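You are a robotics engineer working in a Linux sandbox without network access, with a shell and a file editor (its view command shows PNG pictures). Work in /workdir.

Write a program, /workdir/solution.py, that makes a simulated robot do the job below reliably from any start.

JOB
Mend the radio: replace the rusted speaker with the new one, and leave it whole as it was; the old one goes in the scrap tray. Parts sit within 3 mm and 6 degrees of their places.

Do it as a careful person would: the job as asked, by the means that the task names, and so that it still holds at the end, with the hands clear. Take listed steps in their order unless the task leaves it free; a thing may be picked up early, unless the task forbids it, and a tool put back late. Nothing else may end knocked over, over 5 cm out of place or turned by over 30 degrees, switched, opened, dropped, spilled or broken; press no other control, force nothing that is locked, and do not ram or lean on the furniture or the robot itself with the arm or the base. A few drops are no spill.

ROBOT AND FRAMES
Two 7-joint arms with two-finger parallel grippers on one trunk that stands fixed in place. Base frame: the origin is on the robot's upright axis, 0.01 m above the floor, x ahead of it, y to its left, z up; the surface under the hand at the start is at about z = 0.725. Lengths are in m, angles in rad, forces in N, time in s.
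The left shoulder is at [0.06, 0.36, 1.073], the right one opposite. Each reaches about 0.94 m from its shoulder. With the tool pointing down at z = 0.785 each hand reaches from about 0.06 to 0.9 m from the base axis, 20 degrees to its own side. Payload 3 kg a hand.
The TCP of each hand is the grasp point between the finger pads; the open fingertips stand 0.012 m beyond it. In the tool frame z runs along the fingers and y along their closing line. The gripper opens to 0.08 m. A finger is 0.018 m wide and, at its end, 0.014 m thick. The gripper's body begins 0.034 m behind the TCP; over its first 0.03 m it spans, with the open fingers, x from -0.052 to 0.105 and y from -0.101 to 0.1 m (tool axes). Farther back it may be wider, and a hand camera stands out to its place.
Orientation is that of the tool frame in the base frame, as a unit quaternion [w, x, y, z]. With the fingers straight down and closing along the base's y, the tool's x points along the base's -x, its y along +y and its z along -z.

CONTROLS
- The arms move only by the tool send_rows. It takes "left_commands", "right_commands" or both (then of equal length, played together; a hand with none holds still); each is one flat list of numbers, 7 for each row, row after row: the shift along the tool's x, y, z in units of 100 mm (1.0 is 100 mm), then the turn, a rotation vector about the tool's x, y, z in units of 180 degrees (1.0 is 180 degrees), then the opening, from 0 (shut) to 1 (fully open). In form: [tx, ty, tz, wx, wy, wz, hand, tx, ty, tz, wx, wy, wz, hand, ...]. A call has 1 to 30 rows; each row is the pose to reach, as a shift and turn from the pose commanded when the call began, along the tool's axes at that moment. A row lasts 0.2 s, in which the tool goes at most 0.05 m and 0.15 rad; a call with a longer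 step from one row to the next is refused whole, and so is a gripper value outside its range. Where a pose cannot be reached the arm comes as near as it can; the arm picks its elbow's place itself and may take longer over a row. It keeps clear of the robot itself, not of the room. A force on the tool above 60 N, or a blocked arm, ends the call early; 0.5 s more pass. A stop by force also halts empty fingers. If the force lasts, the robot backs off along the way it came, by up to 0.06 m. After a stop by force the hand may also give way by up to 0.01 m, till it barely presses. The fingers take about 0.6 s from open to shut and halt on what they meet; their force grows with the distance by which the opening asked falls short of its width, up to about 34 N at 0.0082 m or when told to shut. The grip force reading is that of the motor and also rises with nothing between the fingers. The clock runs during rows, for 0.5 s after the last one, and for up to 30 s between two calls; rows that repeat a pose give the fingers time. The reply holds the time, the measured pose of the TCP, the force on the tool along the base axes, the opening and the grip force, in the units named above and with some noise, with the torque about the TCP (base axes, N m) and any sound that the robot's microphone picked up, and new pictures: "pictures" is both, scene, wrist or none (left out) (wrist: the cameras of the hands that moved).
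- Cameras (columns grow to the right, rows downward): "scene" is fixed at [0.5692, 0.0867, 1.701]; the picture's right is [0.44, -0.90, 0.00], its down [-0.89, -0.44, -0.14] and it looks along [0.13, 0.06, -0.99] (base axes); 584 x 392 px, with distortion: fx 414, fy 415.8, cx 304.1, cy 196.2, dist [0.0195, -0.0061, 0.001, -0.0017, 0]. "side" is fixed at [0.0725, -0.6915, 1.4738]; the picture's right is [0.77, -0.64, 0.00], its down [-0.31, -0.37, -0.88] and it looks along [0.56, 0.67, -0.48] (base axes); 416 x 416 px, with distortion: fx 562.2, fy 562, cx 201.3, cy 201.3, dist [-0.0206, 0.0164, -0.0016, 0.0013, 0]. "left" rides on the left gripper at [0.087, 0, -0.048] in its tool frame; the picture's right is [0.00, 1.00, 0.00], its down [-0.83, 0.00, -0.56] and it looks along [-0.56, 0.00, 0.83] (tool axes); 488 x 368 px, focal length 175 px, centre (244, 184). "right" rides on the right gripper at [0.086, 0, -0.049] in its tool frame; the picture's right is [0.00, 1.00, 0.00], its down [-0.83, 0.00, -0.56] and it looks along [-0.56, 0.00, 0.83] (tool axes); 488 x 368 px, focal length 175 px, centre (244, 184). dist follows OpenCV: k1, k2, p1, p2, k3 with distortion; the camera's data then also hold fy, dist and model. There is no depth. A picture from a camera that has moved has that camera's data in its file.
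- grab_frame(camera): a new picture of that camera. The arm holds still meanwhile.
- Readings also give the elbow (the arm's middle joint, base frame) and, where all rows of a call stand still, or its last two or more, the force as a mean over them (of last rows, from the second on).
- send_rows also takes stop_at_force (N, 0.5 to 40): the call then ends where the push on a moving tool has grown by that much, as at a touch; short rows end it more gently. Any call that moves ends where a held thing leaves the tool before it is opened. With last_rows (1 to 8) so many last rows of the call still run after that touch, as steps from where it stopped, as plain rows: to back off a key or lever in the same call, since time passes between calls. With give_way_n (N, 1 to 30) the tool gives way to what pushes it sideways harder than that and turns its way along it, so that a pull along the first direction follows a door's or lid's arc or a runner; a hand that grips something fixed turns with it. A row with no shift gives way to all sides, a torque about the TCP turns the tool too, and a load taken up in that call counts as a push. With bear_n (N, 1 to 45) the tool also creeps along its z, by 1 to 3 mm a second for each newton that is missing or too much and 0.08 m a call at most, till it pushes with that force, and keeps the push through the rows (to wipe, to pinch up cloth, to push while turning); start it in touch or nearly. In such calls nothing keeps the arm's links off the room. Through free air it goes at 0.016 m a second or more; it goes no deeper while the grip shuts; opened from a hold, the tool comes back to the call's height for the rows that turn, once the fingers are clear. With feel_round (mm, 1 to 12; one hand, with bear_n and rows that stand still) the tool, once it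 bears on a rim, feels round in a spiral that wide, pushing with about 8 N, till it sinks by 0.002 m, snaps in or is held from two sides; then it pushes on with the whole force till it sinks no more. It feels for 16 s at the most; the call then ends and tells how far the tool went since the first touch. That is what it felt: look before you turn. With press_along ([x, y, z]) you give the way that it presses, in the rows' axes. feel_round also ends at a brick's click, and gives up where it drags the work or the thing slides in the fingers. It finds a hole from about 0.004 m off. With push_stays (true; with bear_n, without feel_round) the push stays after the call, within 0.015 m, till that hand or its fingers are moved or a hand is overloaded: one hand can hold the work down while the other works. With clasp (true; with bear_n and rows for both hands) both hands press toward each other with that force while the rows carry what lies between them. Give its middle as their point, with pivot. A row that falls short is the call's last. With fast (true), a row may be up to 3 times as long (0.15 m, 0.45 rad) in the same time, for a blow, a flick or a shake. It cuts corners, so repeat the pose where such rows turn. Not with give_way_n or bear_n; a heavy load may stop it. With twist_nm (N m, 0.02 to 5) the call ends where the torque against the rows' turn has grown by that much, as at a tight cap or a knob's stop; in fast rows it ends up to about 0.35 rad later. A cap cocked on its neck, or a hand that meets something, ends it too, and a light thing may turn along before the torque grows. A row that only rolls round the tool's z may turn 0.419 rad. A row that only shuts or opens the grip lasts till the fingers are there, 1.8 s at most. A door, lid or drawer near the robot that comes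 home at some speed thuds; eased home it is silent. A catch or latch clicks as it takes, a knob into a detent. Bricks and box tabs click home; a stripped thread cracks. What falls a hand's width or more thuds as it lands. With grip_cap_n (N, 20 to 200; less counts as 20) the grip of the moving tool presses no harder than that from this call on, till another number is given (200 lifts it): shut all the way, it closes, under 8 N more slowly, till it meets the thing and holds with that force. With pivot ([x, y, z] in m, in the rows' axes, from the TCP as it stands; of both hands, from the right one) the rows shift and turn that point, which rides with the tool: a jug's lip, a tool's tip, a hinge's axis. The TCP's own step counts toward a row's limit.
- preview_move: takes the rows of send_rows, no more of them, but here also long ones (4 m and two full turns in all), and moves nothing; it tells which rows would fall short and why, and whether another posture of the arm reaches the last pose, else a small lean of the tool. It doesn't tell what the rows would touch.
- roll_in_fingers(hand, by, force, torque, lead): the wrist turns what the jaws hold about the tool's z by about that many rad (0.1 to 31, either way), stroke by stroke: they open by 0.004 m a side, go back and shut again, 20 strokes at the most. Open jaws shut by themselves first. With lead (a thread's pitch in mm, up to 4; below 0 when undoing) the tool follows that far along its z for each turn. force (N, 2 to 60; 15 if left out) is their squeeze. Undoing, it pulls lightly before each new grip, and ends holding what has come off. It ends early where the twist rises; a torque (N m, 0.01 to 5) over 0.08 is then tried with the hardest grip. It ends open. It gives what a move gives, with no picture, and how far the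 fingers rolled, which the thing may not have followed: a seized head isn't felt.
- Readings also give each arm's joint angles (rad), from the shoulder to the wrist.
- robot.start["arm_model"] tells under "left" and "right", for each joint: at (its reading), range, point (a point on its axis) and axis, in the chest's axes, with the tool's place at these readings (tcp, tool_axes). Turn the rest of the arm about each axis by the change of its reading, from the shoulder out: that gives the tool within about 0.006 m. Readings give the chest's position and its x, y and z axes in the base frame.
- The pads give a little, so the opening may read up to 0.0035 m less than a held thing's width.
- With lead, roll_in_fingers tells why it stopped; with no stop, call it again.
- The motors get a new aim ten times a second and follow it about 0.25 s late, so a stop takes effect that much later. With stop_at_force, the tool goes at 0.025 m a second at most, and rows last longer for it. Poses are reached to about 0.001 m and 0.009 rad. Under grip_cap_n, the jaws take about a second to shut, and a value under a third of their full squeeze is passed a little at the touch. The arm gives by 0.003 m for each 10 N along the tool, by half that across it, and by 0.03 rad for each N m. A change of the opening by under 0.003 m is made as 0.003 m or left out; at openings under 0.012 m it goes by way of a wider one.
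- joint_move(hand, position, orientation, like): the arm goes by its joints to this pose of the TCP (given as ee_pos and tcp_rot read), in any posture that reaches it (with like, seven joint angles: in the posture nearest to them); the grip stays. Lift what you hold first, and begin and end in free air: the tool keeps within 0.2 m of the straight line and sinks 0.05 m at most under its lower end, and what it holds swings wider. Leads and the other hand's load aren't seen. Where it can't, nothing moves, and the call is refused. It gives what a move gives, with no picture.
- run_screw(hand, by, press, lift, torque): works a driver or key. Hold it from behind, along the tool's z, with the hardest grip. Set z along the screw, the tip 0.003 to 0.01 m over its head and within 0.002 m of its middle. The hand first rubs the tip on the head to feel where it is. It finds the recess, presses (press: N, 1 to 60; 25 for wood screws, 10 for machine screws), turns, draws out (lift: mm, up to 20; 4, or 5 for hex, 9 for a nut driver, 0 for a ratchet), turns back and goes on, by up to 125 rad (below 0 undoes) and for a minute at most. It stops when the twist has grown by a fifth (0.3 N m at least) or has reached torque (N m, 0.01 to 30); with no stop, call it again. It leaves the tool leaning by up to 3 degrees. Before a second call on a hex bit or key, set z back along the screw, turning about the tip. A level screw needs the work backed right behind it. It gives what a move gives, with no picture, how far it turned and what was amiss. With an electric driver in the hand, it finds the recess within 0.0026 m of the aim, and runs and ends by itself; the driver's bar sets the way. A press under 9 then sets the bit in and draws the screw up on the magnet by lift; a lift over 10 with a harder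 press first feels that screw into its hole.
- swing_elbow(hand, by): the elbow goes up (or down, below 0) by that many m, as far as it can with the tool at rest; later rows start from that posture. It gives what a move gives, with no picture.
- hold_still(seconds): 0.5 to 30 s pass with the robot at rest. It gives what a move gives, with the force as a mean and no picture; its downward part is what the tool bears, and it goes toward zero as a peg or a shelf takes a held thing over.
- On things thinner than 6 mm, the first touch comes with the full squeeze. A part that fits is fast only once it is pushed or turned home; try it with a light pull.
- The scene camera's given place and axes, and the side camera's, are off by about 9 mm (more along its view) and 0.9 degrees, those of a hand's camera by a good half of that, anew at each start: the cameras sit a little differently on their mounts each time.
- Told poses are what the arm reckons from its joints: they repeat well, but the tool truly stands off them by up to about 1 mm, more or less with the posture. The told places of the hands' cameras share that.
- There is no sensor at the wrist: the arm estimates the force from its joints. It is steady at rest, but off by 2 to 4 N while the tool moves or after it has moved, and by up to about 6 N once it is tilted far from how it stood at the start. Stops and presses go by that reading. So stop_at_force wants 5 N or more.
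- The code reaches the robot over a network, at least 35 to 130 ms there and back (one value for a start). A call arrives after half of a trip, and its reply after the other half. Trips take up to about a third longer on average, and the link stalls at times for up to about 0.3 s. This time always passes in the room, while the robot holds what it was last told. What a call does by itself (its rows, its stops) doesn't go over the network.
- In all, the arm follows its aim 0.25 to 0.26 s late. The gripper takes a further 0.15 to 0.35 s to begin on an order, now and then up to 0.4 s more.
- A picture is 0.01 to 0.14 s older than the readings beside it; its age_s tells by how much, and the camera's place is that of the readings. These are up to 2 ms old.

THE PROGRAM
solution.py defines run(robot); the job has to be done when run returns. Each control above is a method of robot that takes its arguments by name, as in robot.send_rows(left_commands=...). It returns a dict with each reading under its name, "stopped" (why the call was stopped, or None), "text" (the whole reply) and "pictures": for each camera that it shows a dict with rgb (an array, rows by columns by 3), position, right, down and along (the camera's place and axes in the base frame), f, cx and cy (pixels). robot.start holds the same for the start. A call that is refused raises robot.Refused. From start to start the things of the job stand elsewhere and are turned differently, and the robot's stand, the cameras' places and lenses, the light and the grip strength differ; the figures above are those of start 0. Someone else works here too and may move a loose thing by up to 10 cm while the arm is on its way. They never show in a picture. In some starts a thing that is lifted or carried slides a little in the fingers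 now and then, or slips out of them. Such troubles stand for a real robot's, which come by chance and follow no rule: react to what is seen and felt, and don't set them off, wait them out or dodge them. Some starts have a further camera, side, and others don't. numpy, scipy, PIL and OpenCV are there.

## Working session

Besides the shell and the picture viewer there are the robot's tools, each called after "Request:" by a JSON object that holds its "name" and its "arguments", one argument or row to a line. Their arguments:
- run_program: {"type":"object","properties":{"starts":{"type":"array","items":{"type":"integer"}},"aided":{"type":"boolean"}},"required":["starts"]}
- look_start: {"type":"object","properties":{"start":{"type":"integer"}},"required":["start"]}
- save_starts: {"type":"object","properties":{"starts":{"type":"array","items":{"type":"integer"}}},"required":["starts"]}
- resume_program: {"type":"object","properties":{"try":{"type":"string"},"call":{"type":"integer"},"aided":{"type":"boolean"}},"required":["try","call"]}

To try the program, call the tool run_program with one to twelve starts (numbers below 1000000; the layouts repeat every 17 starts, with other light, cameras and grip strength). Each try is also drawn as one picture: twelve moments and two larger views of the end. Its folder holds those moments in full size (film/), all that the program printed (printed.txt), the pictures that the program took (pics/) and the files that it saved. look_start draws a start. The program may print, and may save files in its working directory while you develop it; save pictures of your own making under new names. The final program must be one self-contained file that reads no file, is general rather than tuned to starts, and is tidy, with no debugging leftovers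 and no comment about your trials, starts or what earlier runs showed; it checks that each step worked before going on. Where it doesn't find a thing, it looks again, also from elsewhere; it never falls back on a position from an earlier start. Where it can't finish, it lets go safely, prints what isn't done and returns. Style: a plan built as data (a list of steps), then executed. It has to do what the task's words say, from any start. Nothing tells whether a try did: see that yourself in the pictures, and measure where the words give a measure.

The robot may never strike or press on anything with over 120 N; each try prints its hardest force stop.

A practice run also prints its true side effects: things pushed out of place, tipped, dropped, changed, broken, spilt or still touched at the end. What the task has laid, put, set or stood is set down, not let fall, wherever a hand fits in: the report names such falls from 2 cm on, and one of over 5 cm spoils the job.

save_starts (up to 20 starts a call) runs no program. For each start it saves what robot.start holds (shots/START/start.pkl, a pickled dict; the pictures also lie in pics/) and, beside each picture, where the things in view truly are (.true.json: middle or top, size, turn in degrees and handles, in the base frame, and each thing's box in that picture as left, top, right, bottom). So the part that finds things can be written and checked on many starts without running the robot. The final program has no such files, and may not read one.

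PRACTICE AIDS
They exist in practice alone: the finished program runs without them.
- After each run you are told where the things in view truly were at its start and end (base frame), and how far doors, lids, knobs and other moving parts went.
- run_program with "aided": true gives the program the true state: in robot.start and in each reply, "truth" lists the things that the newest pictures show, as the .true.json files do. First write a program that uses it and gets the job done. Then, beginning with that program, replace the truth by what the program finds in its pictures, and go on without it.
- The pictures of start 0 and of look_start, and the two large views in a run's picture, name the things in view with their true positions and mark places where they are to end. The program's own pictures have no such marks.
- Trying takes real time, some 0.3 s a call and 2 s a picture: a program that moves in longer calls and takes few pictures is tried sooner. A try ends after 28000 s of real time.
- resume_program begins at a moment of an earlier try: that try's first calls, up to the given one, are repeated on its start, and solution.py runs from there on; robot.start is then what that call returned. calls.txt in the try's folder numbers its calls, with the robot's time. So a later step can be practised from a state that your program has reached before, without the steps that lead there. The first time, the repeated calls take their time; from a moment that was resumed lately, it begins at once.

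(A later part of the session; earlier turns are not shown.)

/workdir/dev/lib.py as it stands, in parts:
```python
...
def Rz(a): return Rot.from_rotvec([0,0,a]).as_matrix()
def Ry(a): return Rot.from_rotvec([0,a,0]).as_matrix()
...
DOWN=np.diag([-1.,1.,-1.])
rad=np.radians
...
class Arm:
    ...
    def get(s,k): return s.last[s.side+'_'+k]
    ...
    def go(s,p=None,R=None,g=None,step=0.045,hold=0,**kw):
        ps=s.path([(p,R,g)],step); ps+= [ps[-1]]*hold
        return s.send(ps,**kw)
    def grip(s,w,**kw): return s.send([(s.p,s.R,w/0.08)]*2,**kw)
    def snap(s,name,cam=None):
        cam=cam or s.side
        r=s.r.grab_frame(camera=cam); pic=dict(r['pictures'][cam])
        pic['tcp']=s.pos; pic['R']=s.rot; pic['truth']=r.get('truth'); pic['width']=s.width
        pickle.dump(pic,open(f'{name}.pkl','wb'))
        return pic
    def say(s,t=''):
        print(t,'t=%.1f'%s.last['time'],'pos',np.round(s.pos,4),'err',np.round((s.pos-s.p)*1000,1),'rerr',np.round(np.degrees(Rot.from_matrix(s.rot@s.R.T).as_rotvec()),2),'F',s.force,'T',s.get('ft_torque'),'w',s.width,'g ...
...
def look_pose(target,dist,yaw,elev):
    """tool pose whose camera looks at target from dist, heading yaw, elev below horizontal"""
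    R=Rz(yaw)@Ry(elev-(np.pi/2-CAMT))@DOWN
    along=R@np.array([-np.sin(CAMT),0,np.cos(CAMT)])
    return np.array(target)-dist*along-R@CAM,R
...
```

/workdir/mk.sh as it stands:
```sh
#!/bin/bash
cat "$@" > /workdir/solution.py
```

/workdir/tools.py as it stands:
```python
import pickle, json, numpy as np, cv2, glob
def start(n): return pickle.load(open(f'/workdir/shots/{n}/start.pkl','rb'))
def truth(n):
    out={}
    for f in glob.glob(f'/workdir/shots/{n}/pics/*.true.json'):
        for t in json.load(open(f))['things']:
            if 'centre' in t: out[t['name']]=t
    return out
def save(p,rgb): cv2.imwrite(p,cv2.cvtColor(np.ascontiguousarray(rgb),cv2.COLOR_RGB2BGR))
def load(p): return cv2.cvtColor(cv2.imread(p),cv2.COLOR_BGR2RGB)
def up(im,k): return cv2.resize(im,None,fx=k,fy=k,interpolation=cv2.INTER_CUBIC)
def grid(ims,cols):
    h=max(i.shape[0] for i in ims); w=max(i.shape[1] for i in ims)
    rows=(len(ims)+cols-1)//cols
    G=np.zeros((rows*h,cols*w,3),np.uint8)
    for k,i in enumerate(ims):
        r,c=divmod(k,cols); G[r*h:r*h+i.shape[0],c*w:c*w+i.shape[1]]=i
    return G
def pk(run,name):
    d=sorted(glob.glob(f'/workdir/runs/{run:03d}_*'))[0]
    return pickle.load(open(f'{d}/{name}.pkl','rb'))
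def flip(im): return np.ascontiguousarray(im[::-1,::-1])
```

View /workdir/tmp/a.png

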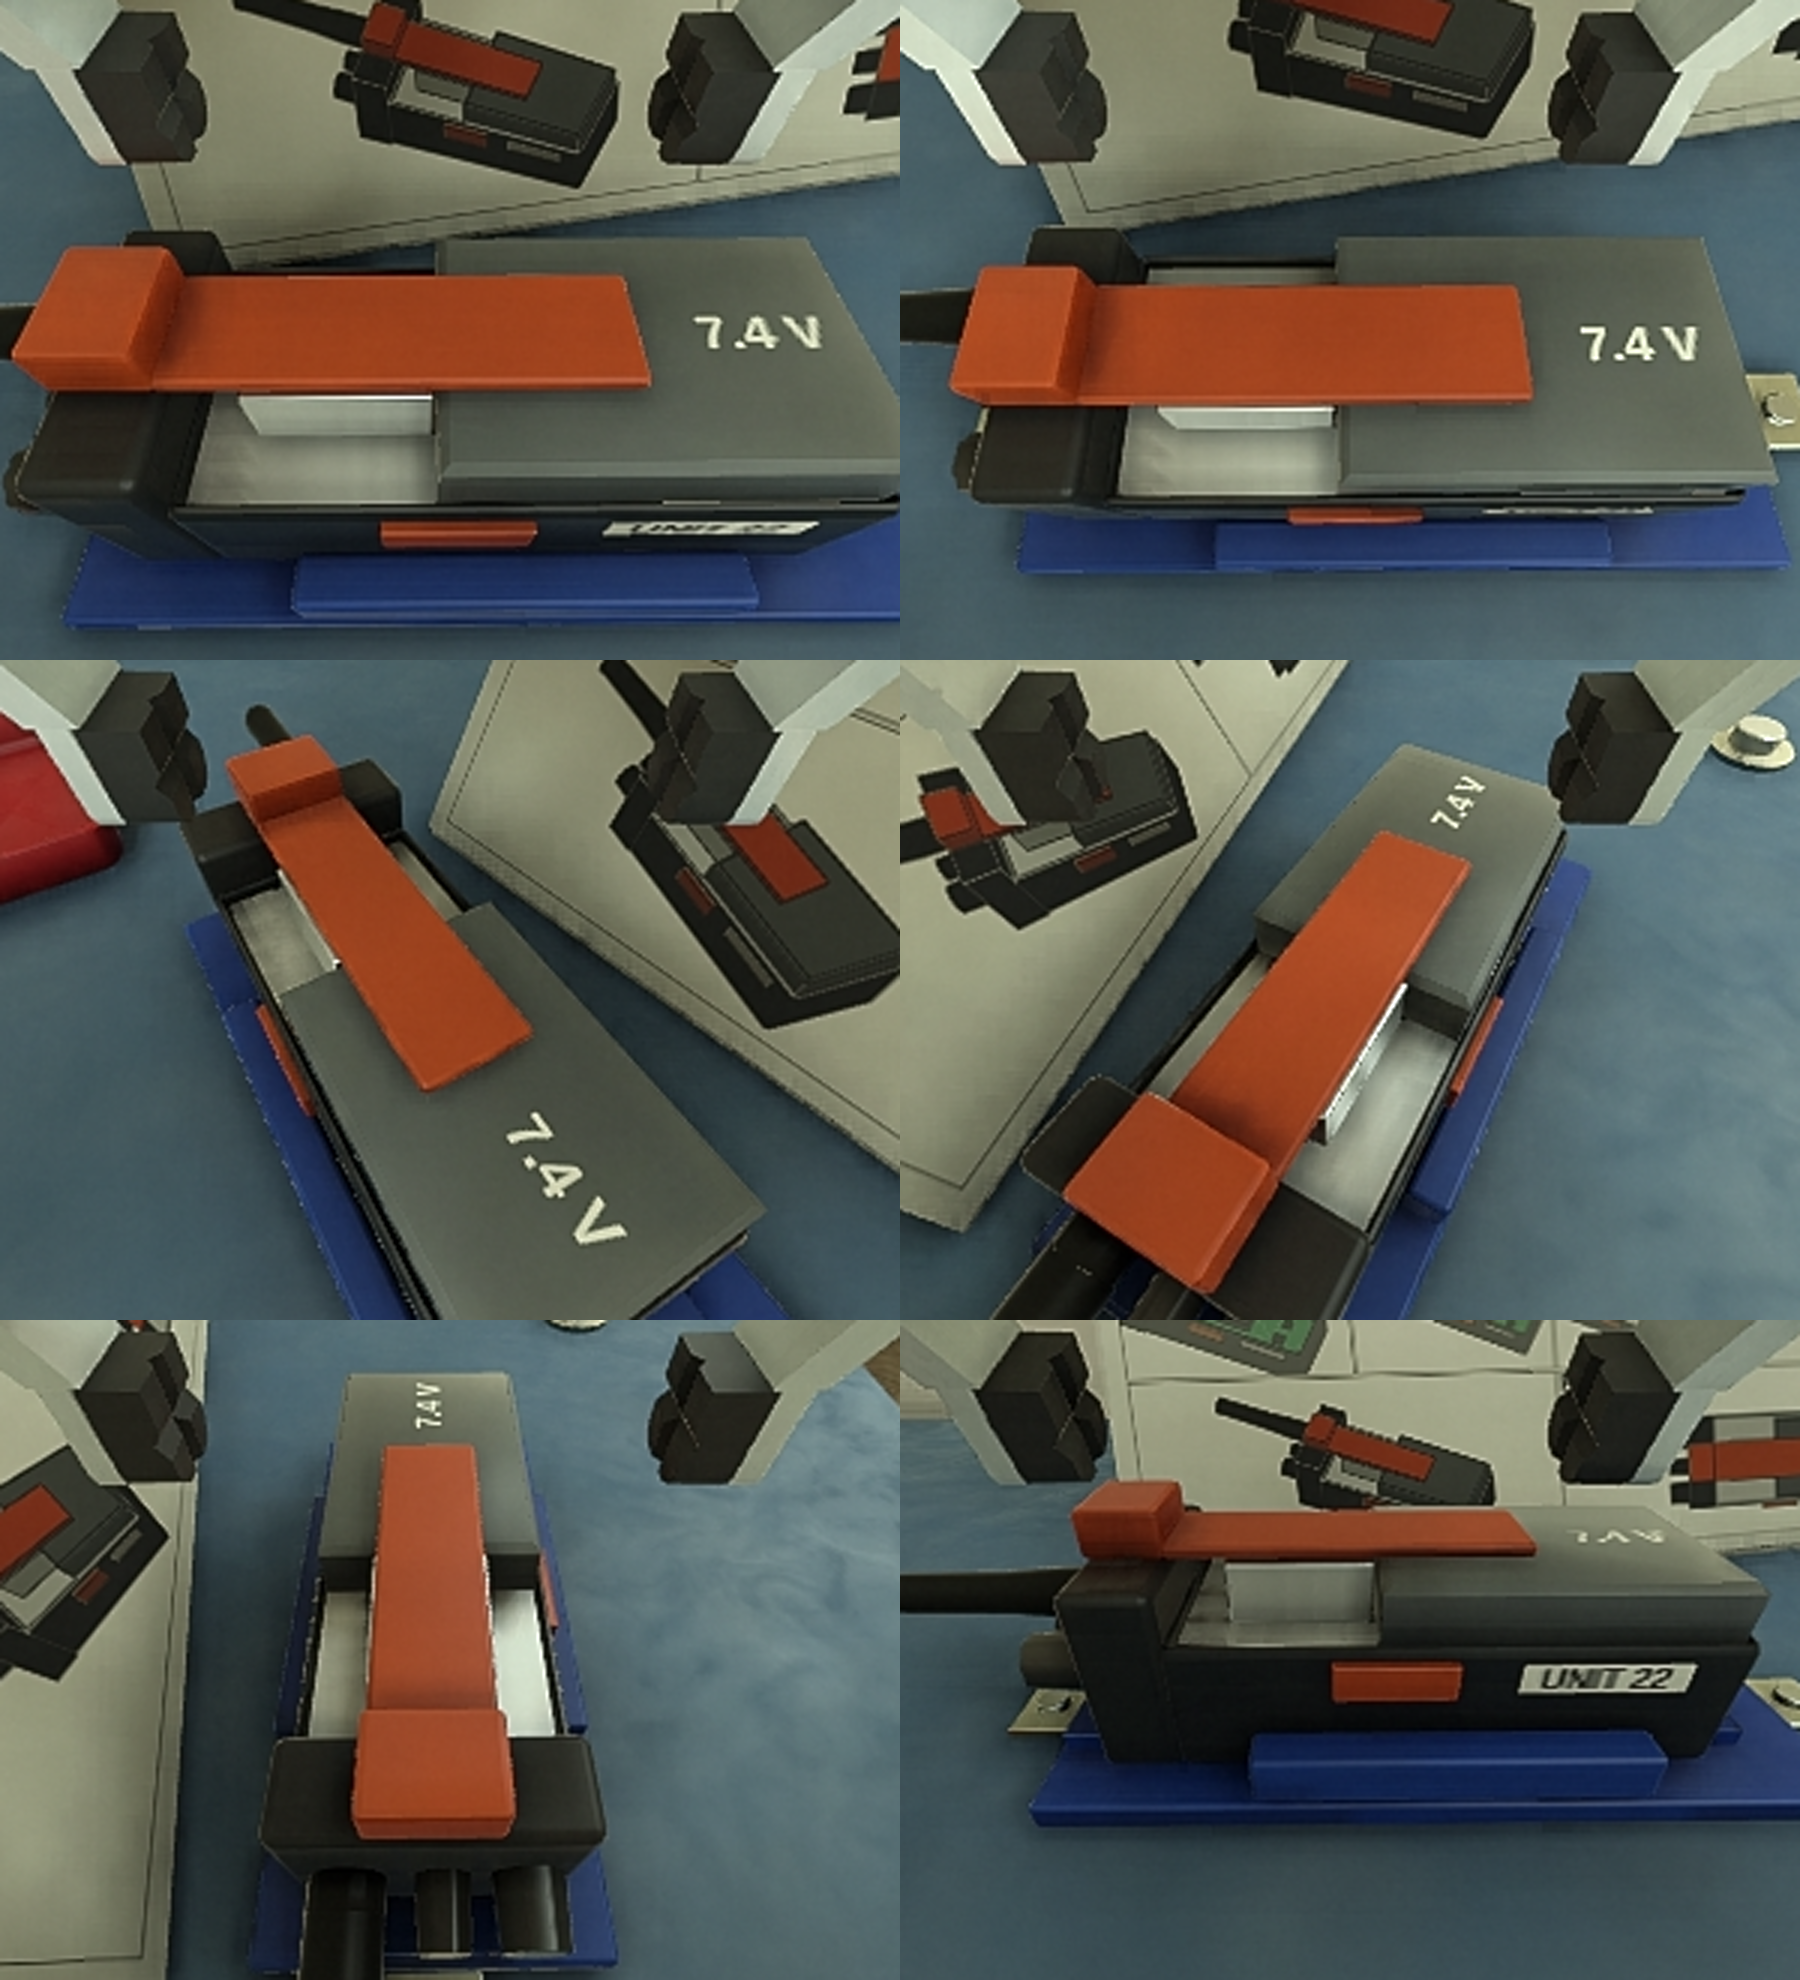

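View /workdir/tmp/b.png

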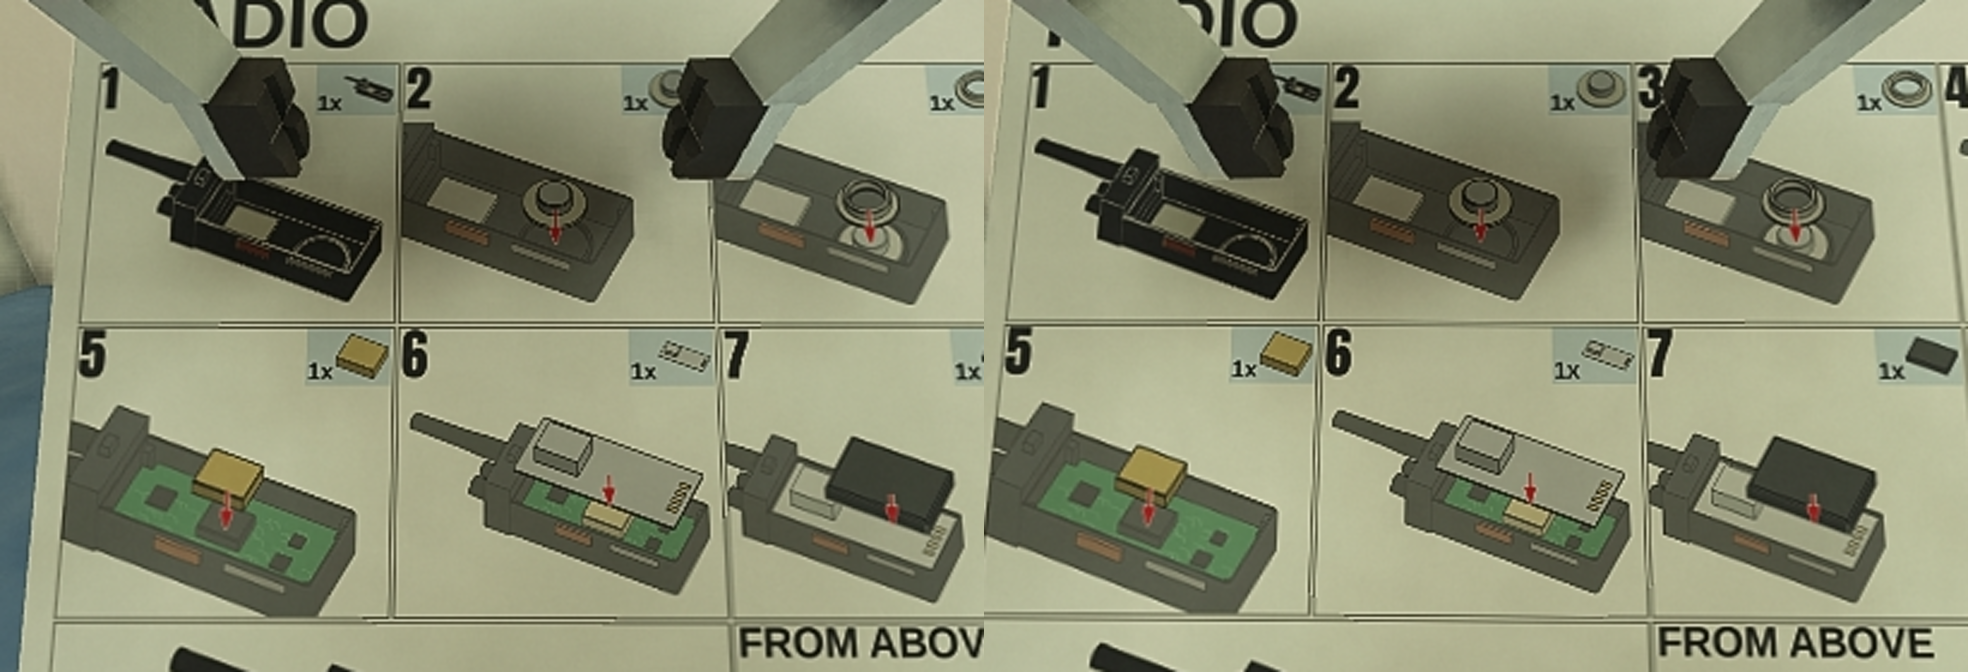

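```bash
cd /workdir; cat >> tools.py <<'E'
def proj(pic,P):
    P=np.asarray(P,float)-pic['position']
    z=P@pic['along']; x=P@pic['right']/z; y=P@pic['down']/z
    if 'dist' in pic:
        k1,k2,p1,p2,k3=pic['dist']; r2=x*x+y*y; g=1+k1*r2+k2*r2*r2+k3*r2**3
        x,y=x*g+2*p1*x*y+p2*(r2+2*x*x),y*g+p1*(r2+2*y*y)+2*p2*x*y
    return np.stack([pic['cx']+pic['f']*x,pic['cy']+pic.get('fy',pic['f'])*y],-1)
def rz(a): return np.array([[np.cos(a),-np.sin(a),0],[np.sin(a),np.cos(a),0],[0,0,1]])
E
python3 -c "
from tools import *
ims=[]
for n in range(17):
    t=truth(n); c=np.array(t['radio chassis']['centre']); c[2]=t['new speaker']['foot_top_z'][0]; F=rz(np.radians(t['radio chassis']['yaw']+90))
    print(n,'spk',np.round(F.T@(t['new speaker']['centre']-c),3),'tray',np.round(F.T@(t['scrap tray']['centre']-c),3),'Lsh',np.round(F.T@([.06,.36,1.073]-c),3), 'reach spk',np.round(np.linalg.norm((c+F@[0,-.035,0]-[.06,.36,0])[:2]),3))
    if n in (2,7,13,6):
        pic=start(n)['pictures']['scene']
        X,Y=np.meshgrid(np.arange(0.5,-0.4,-0.002),np.arange(0.8,-0.6,-0.002),indexing='ij')
        uv=proj(pic,np.stack([X,Y,0*X],-1)@F.T+c).astype(np.float32)
        im=cv2.remap(pic['rgb'],uv[...,0],uv[...,1],cv2.INTER_LINEAR)
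        im[::50]=im[::50]//2+100; im[:,::50]=im[:,::50]//2+100
        ims.append(im)
save('tmp/a.png',grid(ims,2))"
```

```text
0 spk [-0.121 -0.075  0.007] tray [-0.098  0.22   0.011] Lsh [-0.78   0.127  0.348] reach spk 0.796
1 spk [-0.127 -0.157  0.006] tray [-0.101  0.22   0.012] Lsh [-0.768  0.129  0.344] reach spk 0.785
2 spk [ 0.043 -0.161  0.007] tray [-0.101  0.22   0.011] Lsh [-0.775  0.118  0.337] reach spk 0.79
3 spk [-0.079 -0.219  0.006] tray [-0.099  0.22   0.011] Lsh [-0.782  0.138  0.345] reach spk 0.801
4 spk [-0.134 -0.154  0.007] tray [-0.102  0.22   0.012] Lsh [-0.764  0.113  0.331] reach spk 0.778
5 spk [-0.091 -0.248  0.007] tray [-0.103  0.219  0.011] Lsh [-0.73   0.099  0.34 ] reach spk 0.742
6 spk [-0.133 -0.209  0.006] tray [-0.1   0.22  0.01] Lsh [-0.752  0.108  0.343] reach spk 0.765
7 spk [-0.052 -0.223  0.007] tray [-0.101  0.22   0.011] Lsh [-0.757  0.125  0.333] reach spk 0.773
8 spk [-0.139 -0.233  0.007] tray [-0.101  0.219  0.011] Lsh [-0.751  0.109  0.33 ] reach spk 0.765
9 spk [-0.067 -0.252  0.006] tray [-0.101  0.219  0.012] Lsh [-0.778  0.107  0.332] reach spk 0.791
10 spk [-0.143 -0.189  0.006] tray [-0.101  0.22   0.012] Lsh [-0.736  0.101  0.348] reach spk 0.749
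11 spk [-0.031 -0.249  0.007] tray [-0.099  0.221  0.011] Lsh [-0.724  0.114  0.333] reach spk 0.74
12 spk [-0.133 -0.175  0.007] tray [-0.1    0.221  0.011] Lsh [-0.735  0.127  0.338] reach spk 0.753
13 spk [ 0.062 -0.217  0.007] tray [-0.1    0.221  0.011] Lsh [-0.777  0.106  0.342] reach spk 0.79
14 spk [-0.14  -0.154  0.007] tray [-0.099  0.221  0.012] Lsh [-0.73   0.116  0.33 ] reach spk 0.746
15 spk [-0.056 -0.234  0.007] tray [-0.1    0.221  0.011] Lsh [-0.773  0.131  0.339] reach spk 0.791
16 spk [-0.069 -0.232  0.007] tray [-0.099  0.22   0.012] Lsh [-0.712  0.118  0.34 ] reach spk 0.728
```

View /workdir/tmp/a.png

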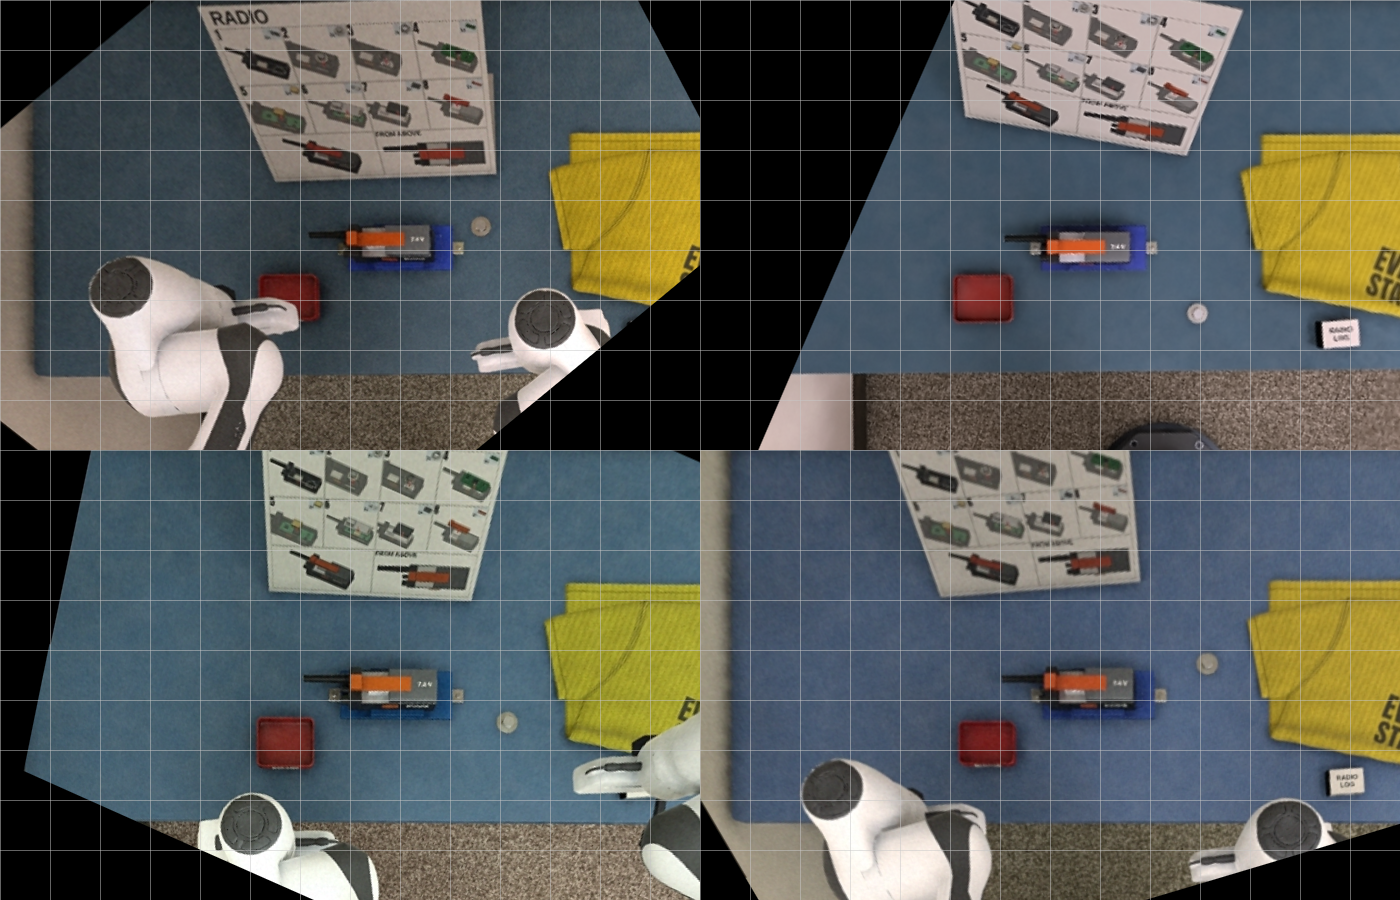

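```bash
cd /workdir; cat > dev/e2.py <<'E'
O=np.array([0.784,0.223,0.733]); YAW=rad(-2.6); F=Rz(YAW)
def W(x,y,z): return O+F@np.array([x,y,z])
def TR(yaw=0,lean=0): return Rz(YAW+rad(yaw))@Ry(-rad(lean))@DOWN
def tr(pic,skip=('log book','scrap tray','radio service leaflet')):
    for t in pic['truth']:
        if t['name'] not in skip and 'centre' in t:
            print('     ',t['name'],np.round(F.T@(t['centre']-O)*1000,1),t.get('size'),t.get('yaw'),t.get('tilt'),np.round((np.array(t['foot_top_z'])-O[2])*1000))
def views(L,name,y=0.01,z=0.04):
    for k,(d,yw,el) in enumerate([(0.14,0,56),(0.15,0,88),(0.14,-90,60)]):
        p,R=look_pose(W(0,y,z),d,YAW+rad(yw),rad(el)); L.go(p,R,1,hold=1); pic=L.snap(f'{name}{k}')
    tr(pic)
def take(L,name,x,y,ztip,yaw,opening,park,drop):
    R=TR(yaw); z=ztip+0.012
    L.go(W(x,y,0.11),R,opening/0.08,hold=1)
    L.go(W(x,y,z),stop_at_force=8); L.say(name+' down'); L.snap(name+'_pre')
    L.grip(0); L.say('grip'); L.snap(name+'_grip')
    for dz in (0.002,0.005,0.009,0.015):
        L.go(W(x,y,z+dz),step=0.002); L.say('  lift')
    L.go(W(x,y,0.13),step=0.02); tr(L.snap(name+'_up'))
    L.go(W(*park,0.13)); L.go(W(*park,z-drop+0.015),hold=1); L.snap(name+'_held')
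    L.go(W(*park,z-drop-0.004),step=0.002,stop_at_force=6); L.say('set')
    L.grip(opening); L.go(W(*park,0.06),hold=1); L.snap(name+'_parked'); L.go(W(*park,0.13))
def run(robot):
    L=Arm(robot,'left'); Rr=Arm(robot,'right')
    Rr.go([0.5,-0.4,1.1])
    take(L,'clip',0,0.080,0.0645,0,0.045,(-0.1,0.09),0.060)
    views(L,'A')
    take(L,'batt',0,-0.025,0.051,-90,0.078,(-0.18,0.38),0.043)
    views(L,'B')
E
./mk.sh dev/lib.py dev/e2.py
```

```text
(no output)
```

Request:
{"name": "run_program", "arguments": {
  "starts": [5],
  "aided": true
}}

```text
start 5: the program ran to its end; ended at 61 s after 51 calls; force stops 1, the hardest at 68 N; side effects: mend case was pushed out of place; picture: runs/004_start5/film.png
truly, at the start (base frame, m): new speaker middle [0.68, -0.02, 0.74], turned -125.0 degrees; radio chassis middle [0.784, 0.223, 0.783], turned -93.0 degrees; flat battery pack middle [0.783, 0.198, 0.785], turned -93.0 degrees; belt clip middle [0.785, 0.258, 0.799], turned -93.0 degrees; scrap tray top [0.693, 0.447, 0.737], turned -93.0 degrees; scrap tray middle [0.693, 0.447, 0.744], turned -93.0 degrees; radio housing middle [0.785, 0.276, 0.771], turned -93.0 degrees; log book middle [0.588, -0.259, 0.742], turned -89.0 degrees
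truly, at the end (base frame, m): new speaker middle [0.68, -0.02, 0.74], turned -125.0 degrees; radio chassis middle [0.689, 0.235, 0.775], turned -90.0 degrees; flat battery pack middle [0.689, 0.211, 0.777], turned -90.0 degrees; belt clip middle [0.689, 0.271, 0.792], turned -90.0 degrees; scrap tray top [0.687, 0.445, 0.737], turned -92.0 degrees; radio housing middle [0.687, 0.289, 0.764], turned -90.0 degrees; radio service leaflet middle [0.976, 0.146, 0.861], turned -81.0 degrees; scrap tray middle [0.687, 0.445, 0.744], turned -92.0 degrees; log book middle [0.588, -0.259, 0.742], turned -89.0 degrees
he hardest at 68 N']
grip t=35.0 pos [0.7828 0.1981 0.7961] err [-0.1  0.1  0.1] rerr [0.25 0.08 0.09] F [-0.3 -0.9  1.1] T [0.21, -0.06, 0.07] w 0.0 gf 18.0
  TEXT ['stops so far: 1, the hardest at 68 N']
  lift t=36.1 pos [0.7828 0.1983 0.7985] err [-0.1  0.3  0.5] rerr [0.25 0.08 0.09] F [-0.1 -0.3  0.7] T [0.16, -0.01, 0.1] w 0.0 gf 17.8
  TEXT ['stops so far: 1, the hardest at 68 N']
  lift t=37.1 pos [0.7826 0.198  0.8007] err [-0.3 -0.  -0.3] rerr [0.25 0.08 0.09] F [-0.2  0.1  0.5] T [0.16, -0.08, 0.08] w 0.0 gf 18.5
  TEXT ['stops so far: 1, the hardest at 68 N']
  lift t=38.2 pos [0.7826 0.198  0.8055] err [-0.3 -0.   0.5] rerr [0.25 0.08 0.09] F [-0.2 -0.2  0. ] T [0.17, -0.03, 0.11] w 0.0 gf 17.9
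  TEXT ['stops so far: 1, the hardest at 68 N']
  lift t=39.6 pos [0.7826 0.198  0.8107] err [-0.3 -0.  -0.3] rerr [0.25 0.08 0.09] F [ 0.  -1.1  0.2] T [0.14, -0.05, 0.0] w 0.0 gf 18.2
  TEXT ['stops so far: 1, the hardest at 68 N']
      new speaker [ -92.9 -247.5    7. ] [0.041, 0.041, 0.013] -125.0 0 [ 0. 13.]
      radio chassis [-95.4   7.7  42. ] [0.137, 0.058, 0.02] -90.0 0 [32. 52.]
      flat battery pack [-94.4 -16.3  44. ] [0.087, 0.057, 0.017] -90.0 0 [35. 53.]
      belt clip [-97.1  43.6  59. ] [0.112, 0.026, 0.012] -90.0 0 [53. 66.]
      radio housing [-99.9  61.5  31. ] [0.25, 0.067, 0.059] -90.0 0 [ 0. 61.]
  TEXT ['stops so far: 1, the hardest at 68 N']
  TEXT ['stops so far: 1, the hardest at 68 N']
  TEXT ['stops so far: 1, the hardest at 68 N']
set t=49.1 pos [0.6217 0.6106 0.751 ] err [ 0.3 -0.2  2. ] rerr [ 0.    0.16 -0.08] F [-0.5  0.2  0.9] T [-0.04, -0.06, -0.05] w 0.0 gf 17.8
  TEXT ['stops so far: 1, the hardest at 68 N']
  TEXT ['stops so far: 1, the hardest at 68 N']
  TEXT ['stops so far: 1, the hardest at 68 N']
  TEXT ['stops so far: 1, the hardest at 68 N']
  TEXT ['left hand out of reach, approached as far as the arm can: row 2 (row 2: the arm is stretched; short by 0.004 m and 0.052 rad)', 'stops so far: 1, the hardest at 68 N']
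  SHORT [-0.0206019   0.00065602  0.00272099]
  TEXT ['stops so far: 1, the hardest at 68 N']
      new speaker [ -92.9 -247.5    7. ] [0.041, 0.041, 0.013] -125.0 0 [ 0. 13.]
      radio chassis [-95.4   7.7  42. ] [0.137, 0.058, 0.02] -90.0 0 [32. 52.]
      flat battery pack [-94.4 -16.3  44. ] [0.087, 0.057, 0.017] -90.0 0 [35. 53.]
      belt clip [-97.1  43.6  59. ] [0.112, 0.026, 0.012] -90.0 0 [53. 66.]
      radio housing [-99.9  61.5  31. ] [0.25, 0.067, 0.059] -90.0 0 [ 0. 61.]
```

```bash
cd /workdir; cat runs/004*/printed.txt; python3 -c "
from tools import *
save('tmp/a.png',grid([up(flip(pk(4,k)['rgb'])[60:290,70:430],1.8) for k in 'clip_pre clip_up clip_parked A0 A1 A2 batt_pre batt_up batt_parked B0 B1 B2'.split()],3))"
```

```text
clip down t=7.0 pos [0.7879 0.303  0.8095] err [0.3 0.1 0. ] rerr [ 0.23 -0.01  0.31] F [-1.1  0.2  1.3] T [0.02, 0.01, -0.01] w 0.0449 gf 0.0
grip t=8.5 pos [0.7877 0.3032 0.8092] err [ 0.1  0.3 -0.3] rerr [-0.01 -0.23 -0.15] F [-0.4 -0.5  1.9] T [0.2, 0.0, -0.16] w 0.0197 gf 23.0
  lift t=9.6 pos [0.7874 0.303  0.8098] err [-0.2  0.1 -1.7] rerr [ 0.11 -0.23 -0.15] F [-0.6 -0.8 -1.3] T [0.27, -0.04, -0.23] w 0.0197 gf 23.3
  lift t=10.6 pos [0.787  0.3031 0.8127] err [-0.6  0.2 -1.8] rerr [ 0.57 -0.13 -0.15] F [-0.7 -0.5 -4.1] T [0.56, -0.04, -0.14] w 0.0197 gf 23.2
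  lift t=11.7 pos [0.788  0.3028 0.8191] err [ 0.4 -0.1  0.6] rerr [ 0.46 -0.01 -0.15] F [-1.1 -0.7 -4.6] T [0.61, -0.04, -0.17] w 0.0197 gf 22.1
  lift t=13.1 pos [0.7878 0.3034 0.8242] err [ 0.2  0.5 -0.3] rerr [-0.12 -0.23 -0.15] F [ 1.3 -0.8 -5. ] T [0.43, 0.03, 0.0] w 0.0197 gf 23.6
      new speaker [ -92.9 -247.5    7. ] [0.041, 0.041, 0.013] -125.0 0 [ 0. 13.]
      radio chassis [  0.   0. 101.] [0.137, 0.058, 0.02] -93.0 1 [ 90. 112.]
      flat battery pack [ 1.00e-01 -2.50e+01  1.02e+02] [0.087, 0.057, 0.017] -93.0 1 [ 93. 112.]
      belt clip [  0.4  35.1 118. ] [0.112, 0.026, 0.012] -93.0 1 [111. 125.]
      radio housing [-1.5 54.  90. ] [0.25, 0.067, 0.059] -93.0 1 [ 58. 122.]
  STOP stopped in row 4 (left hand): the force on the tool passed its limit at 68 N (the readings are from after the stop); the commanded pose is now the measured one
  STOP stopped in row 3 (left hand): the force on the tool changed by as much as was asked; the commanded pose now lies on the row's line, as far along as the tool got
set t=18.9 pos [0.6976 0.3169 0.801 ] err [0. 0. 0.] rerr [-0.11  0.12  0.11] F [ 0.4  0.1 -0.5] T [-0.01, 0.08, 0.1] w 0.0201 gf 22.4
  TEXT ['stops so far: 1, the hardest at 68 N']
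  TEXT ['stops so far: 1, the hardest at 68 N']
  TEXT ['stops so far: 1, the hardest at 68 N']
  TEXT ['stops so far: 1, the hardest at 68 N']
  TEXT ['left hand out of reach, approached as far as the arm can: row 2 (row 2: the arm is stretched; short by 0.004 m and 0.052 rad)', 'stops so far: 1, the hardest at 68 N']
  SHORT [-0.0221019   0.00105602  0.00182099]
  TEXT ['stops so far: 1, the hardest at 68 N']
      new speaker [ -92.9 -247.5    7. ] [0.041, 0.041, 0.013] -125.0 0 [ 0. 13.]
      radio chassis [-95.4   7.7  42. ] [0.137, 0.058, 0.02] -90.0 0 [32. 52.]
      flat battery pack [-94.4 -16.3  44. ] [0.087, 0.057, 0.017] -90.0 0 [35. 53.]
      belt clip [-97.1  43.6  59. ] [0.112, 0.026, 0.012] -90.0 0 [53. 66.]
      radio housing [-99.9  61.5  31. ] [0.25, 0.067, 0.059] -90.0 0 [ 0. 61.]
  TEXT ['stops so far: 1, the hardest at 68 N']
  TEXT ['stops so far: 1, the hardest at 68 N']
batt down t=33.3 pos [0.783  0.1981 0.7964] err [0.1 0.1 0.4] rerr [0.25 0.08 0.09] F [-0.2 -0.9  1. ] T [0.21, -0.04, 0.08] w 0.0799 gf 0.0
  TEXT ['stops so far: 1, the hardest at 68 N']
grip t=35.0 pos [0.7828 0.1981 0.7961] err [-0.1  0.1  0.1] rerr [0.25 0.08 0.09] F [-0.3 -0.9  1.1] T [0.21, -0.06, 0.07] w 0.0 gf 18.0
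  TEXT ['stops so far: 1, the hardest at 68 N']
  lift t=36.1 pos [0.7828 0.1983 0.7985] err [-0.1  0.3  0.5] rerr [0.25 0.08 0.09] F [-0.1 -0.3  0.7] T [0.16, -0.01, 0.1] w 0.0 gf 17.8
  TEXT ['stops so far: 1, the hardest at 68 N']
  lift t=37.1 pos [0.7826 0.198  0.8007] err [-0.3 -0.  -0.3] rerr [0.25 0.08 0.09] F [-0.2  0.1  0.5] T [0.16, -0.08, 0.08] w 0.0 gf 18.5
  TEXT ['stops so far: 1, the hardest at 68 N']
  lift t=38.2 pos [0.7826 0.198  0.8055] err [-0.3 -0.   0.5] rerr [0.25 0.08 0.09] F [-0.2 -0.2  0. ] T [0.17, -0.03, 0.11] w 0.0 gf 17.9
  TEXT ['stops so far: 1, the hardest at 68 N']
  lift t=39.6 pos [0.7826 0.198  0.8107] err [-0.3 -0.  -0.3] rerr [0.25 0.08 0.09] F [ 0.  -1.1  0.2] T [0.14, -0.05, 0.0] w 0.0 gf 18.2
  TEXT ['stops so far: 1, the hardest at 68 N']
      new speaker [ -92.9 -247.5    7. ] [0.041, 0.041, 0.013] -125.0 0 [ 0. 13.]
      radio chassis [-95.4   7.7  42. ] [0.137, 0.058, 0.02] -90.0 0 [32. 52.]
      flat battery pack [-94.4 -16.3  44. ] [0.087, 0.057, 0.017] -90.0 0 [35. 53.]
      belt clip [-97.1  43.6  59. ] [0.112, 0.026, 0.012] -90.0 0 [53. 66.]
      radio housing [-99.9  61.5  31. ] [0.25, 0.067, 0.059] -90.0 0 [ 0. 61.]
  TEXT ['stops so far: 1, the hardest at 68 N']
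  TEXT ['stops so far: 1, the hardest at 68 N']
  TEXT ['stops so far: 1, the hardest at 68 N']
set t=49.1 pos [0.6217 0.6106 0.751 ] err [ 0.3 -0.2  2. ] rerr [ 0.    0.16 -0.08] F [-0.5  0.2  0.9] T [-0.04, -0.06, -0.05] w 0.0 gf 17.8
  TEXT ['stops so far: 1, the hardest at 68 N']
  TEXT ['stops so far: 1, the hardest at 68 N']
  TEXT ['stops so far: 1, the hardest at 68 N']
  TEXT ['stops so far: 1, the hardest at 68 N']
  TEXT ['left hand out of reach, approached as far as the arm can: row 2 (row 2: the arm is stretched; short by 0.004 m and 0.052 rad)', 'stops so far: 1, the hardest at 68 N']
  SHORT [-0.0206019   0.00065602  0.00272099]
  TEXT ['stops so far: 1, the hardest at 68 N']
      new speaker [ -92.9 -247.5    7. ] [0.041, 0.041, 0.013] -125.0 0 [ 0. 13.]
      radio chassis [-95.4   7.7  42. ] [0.137, 0.058, 0.02] -90.0 0 [32. 52.]
      flat battery pack [-94.4 -16.3  44. ] [0.087, 0.057, 0.017] -90.0 0 [35. 53.]
      belt clip [-97.1  43.6  59. ] [0.112, 0.026, 0.012] -90.0 0 [53. 66.]
      radio housing [-99.9  61.5  31. ] [0.25, 0.067, 0.059] -90.0 0 [ 0. 61.]
```

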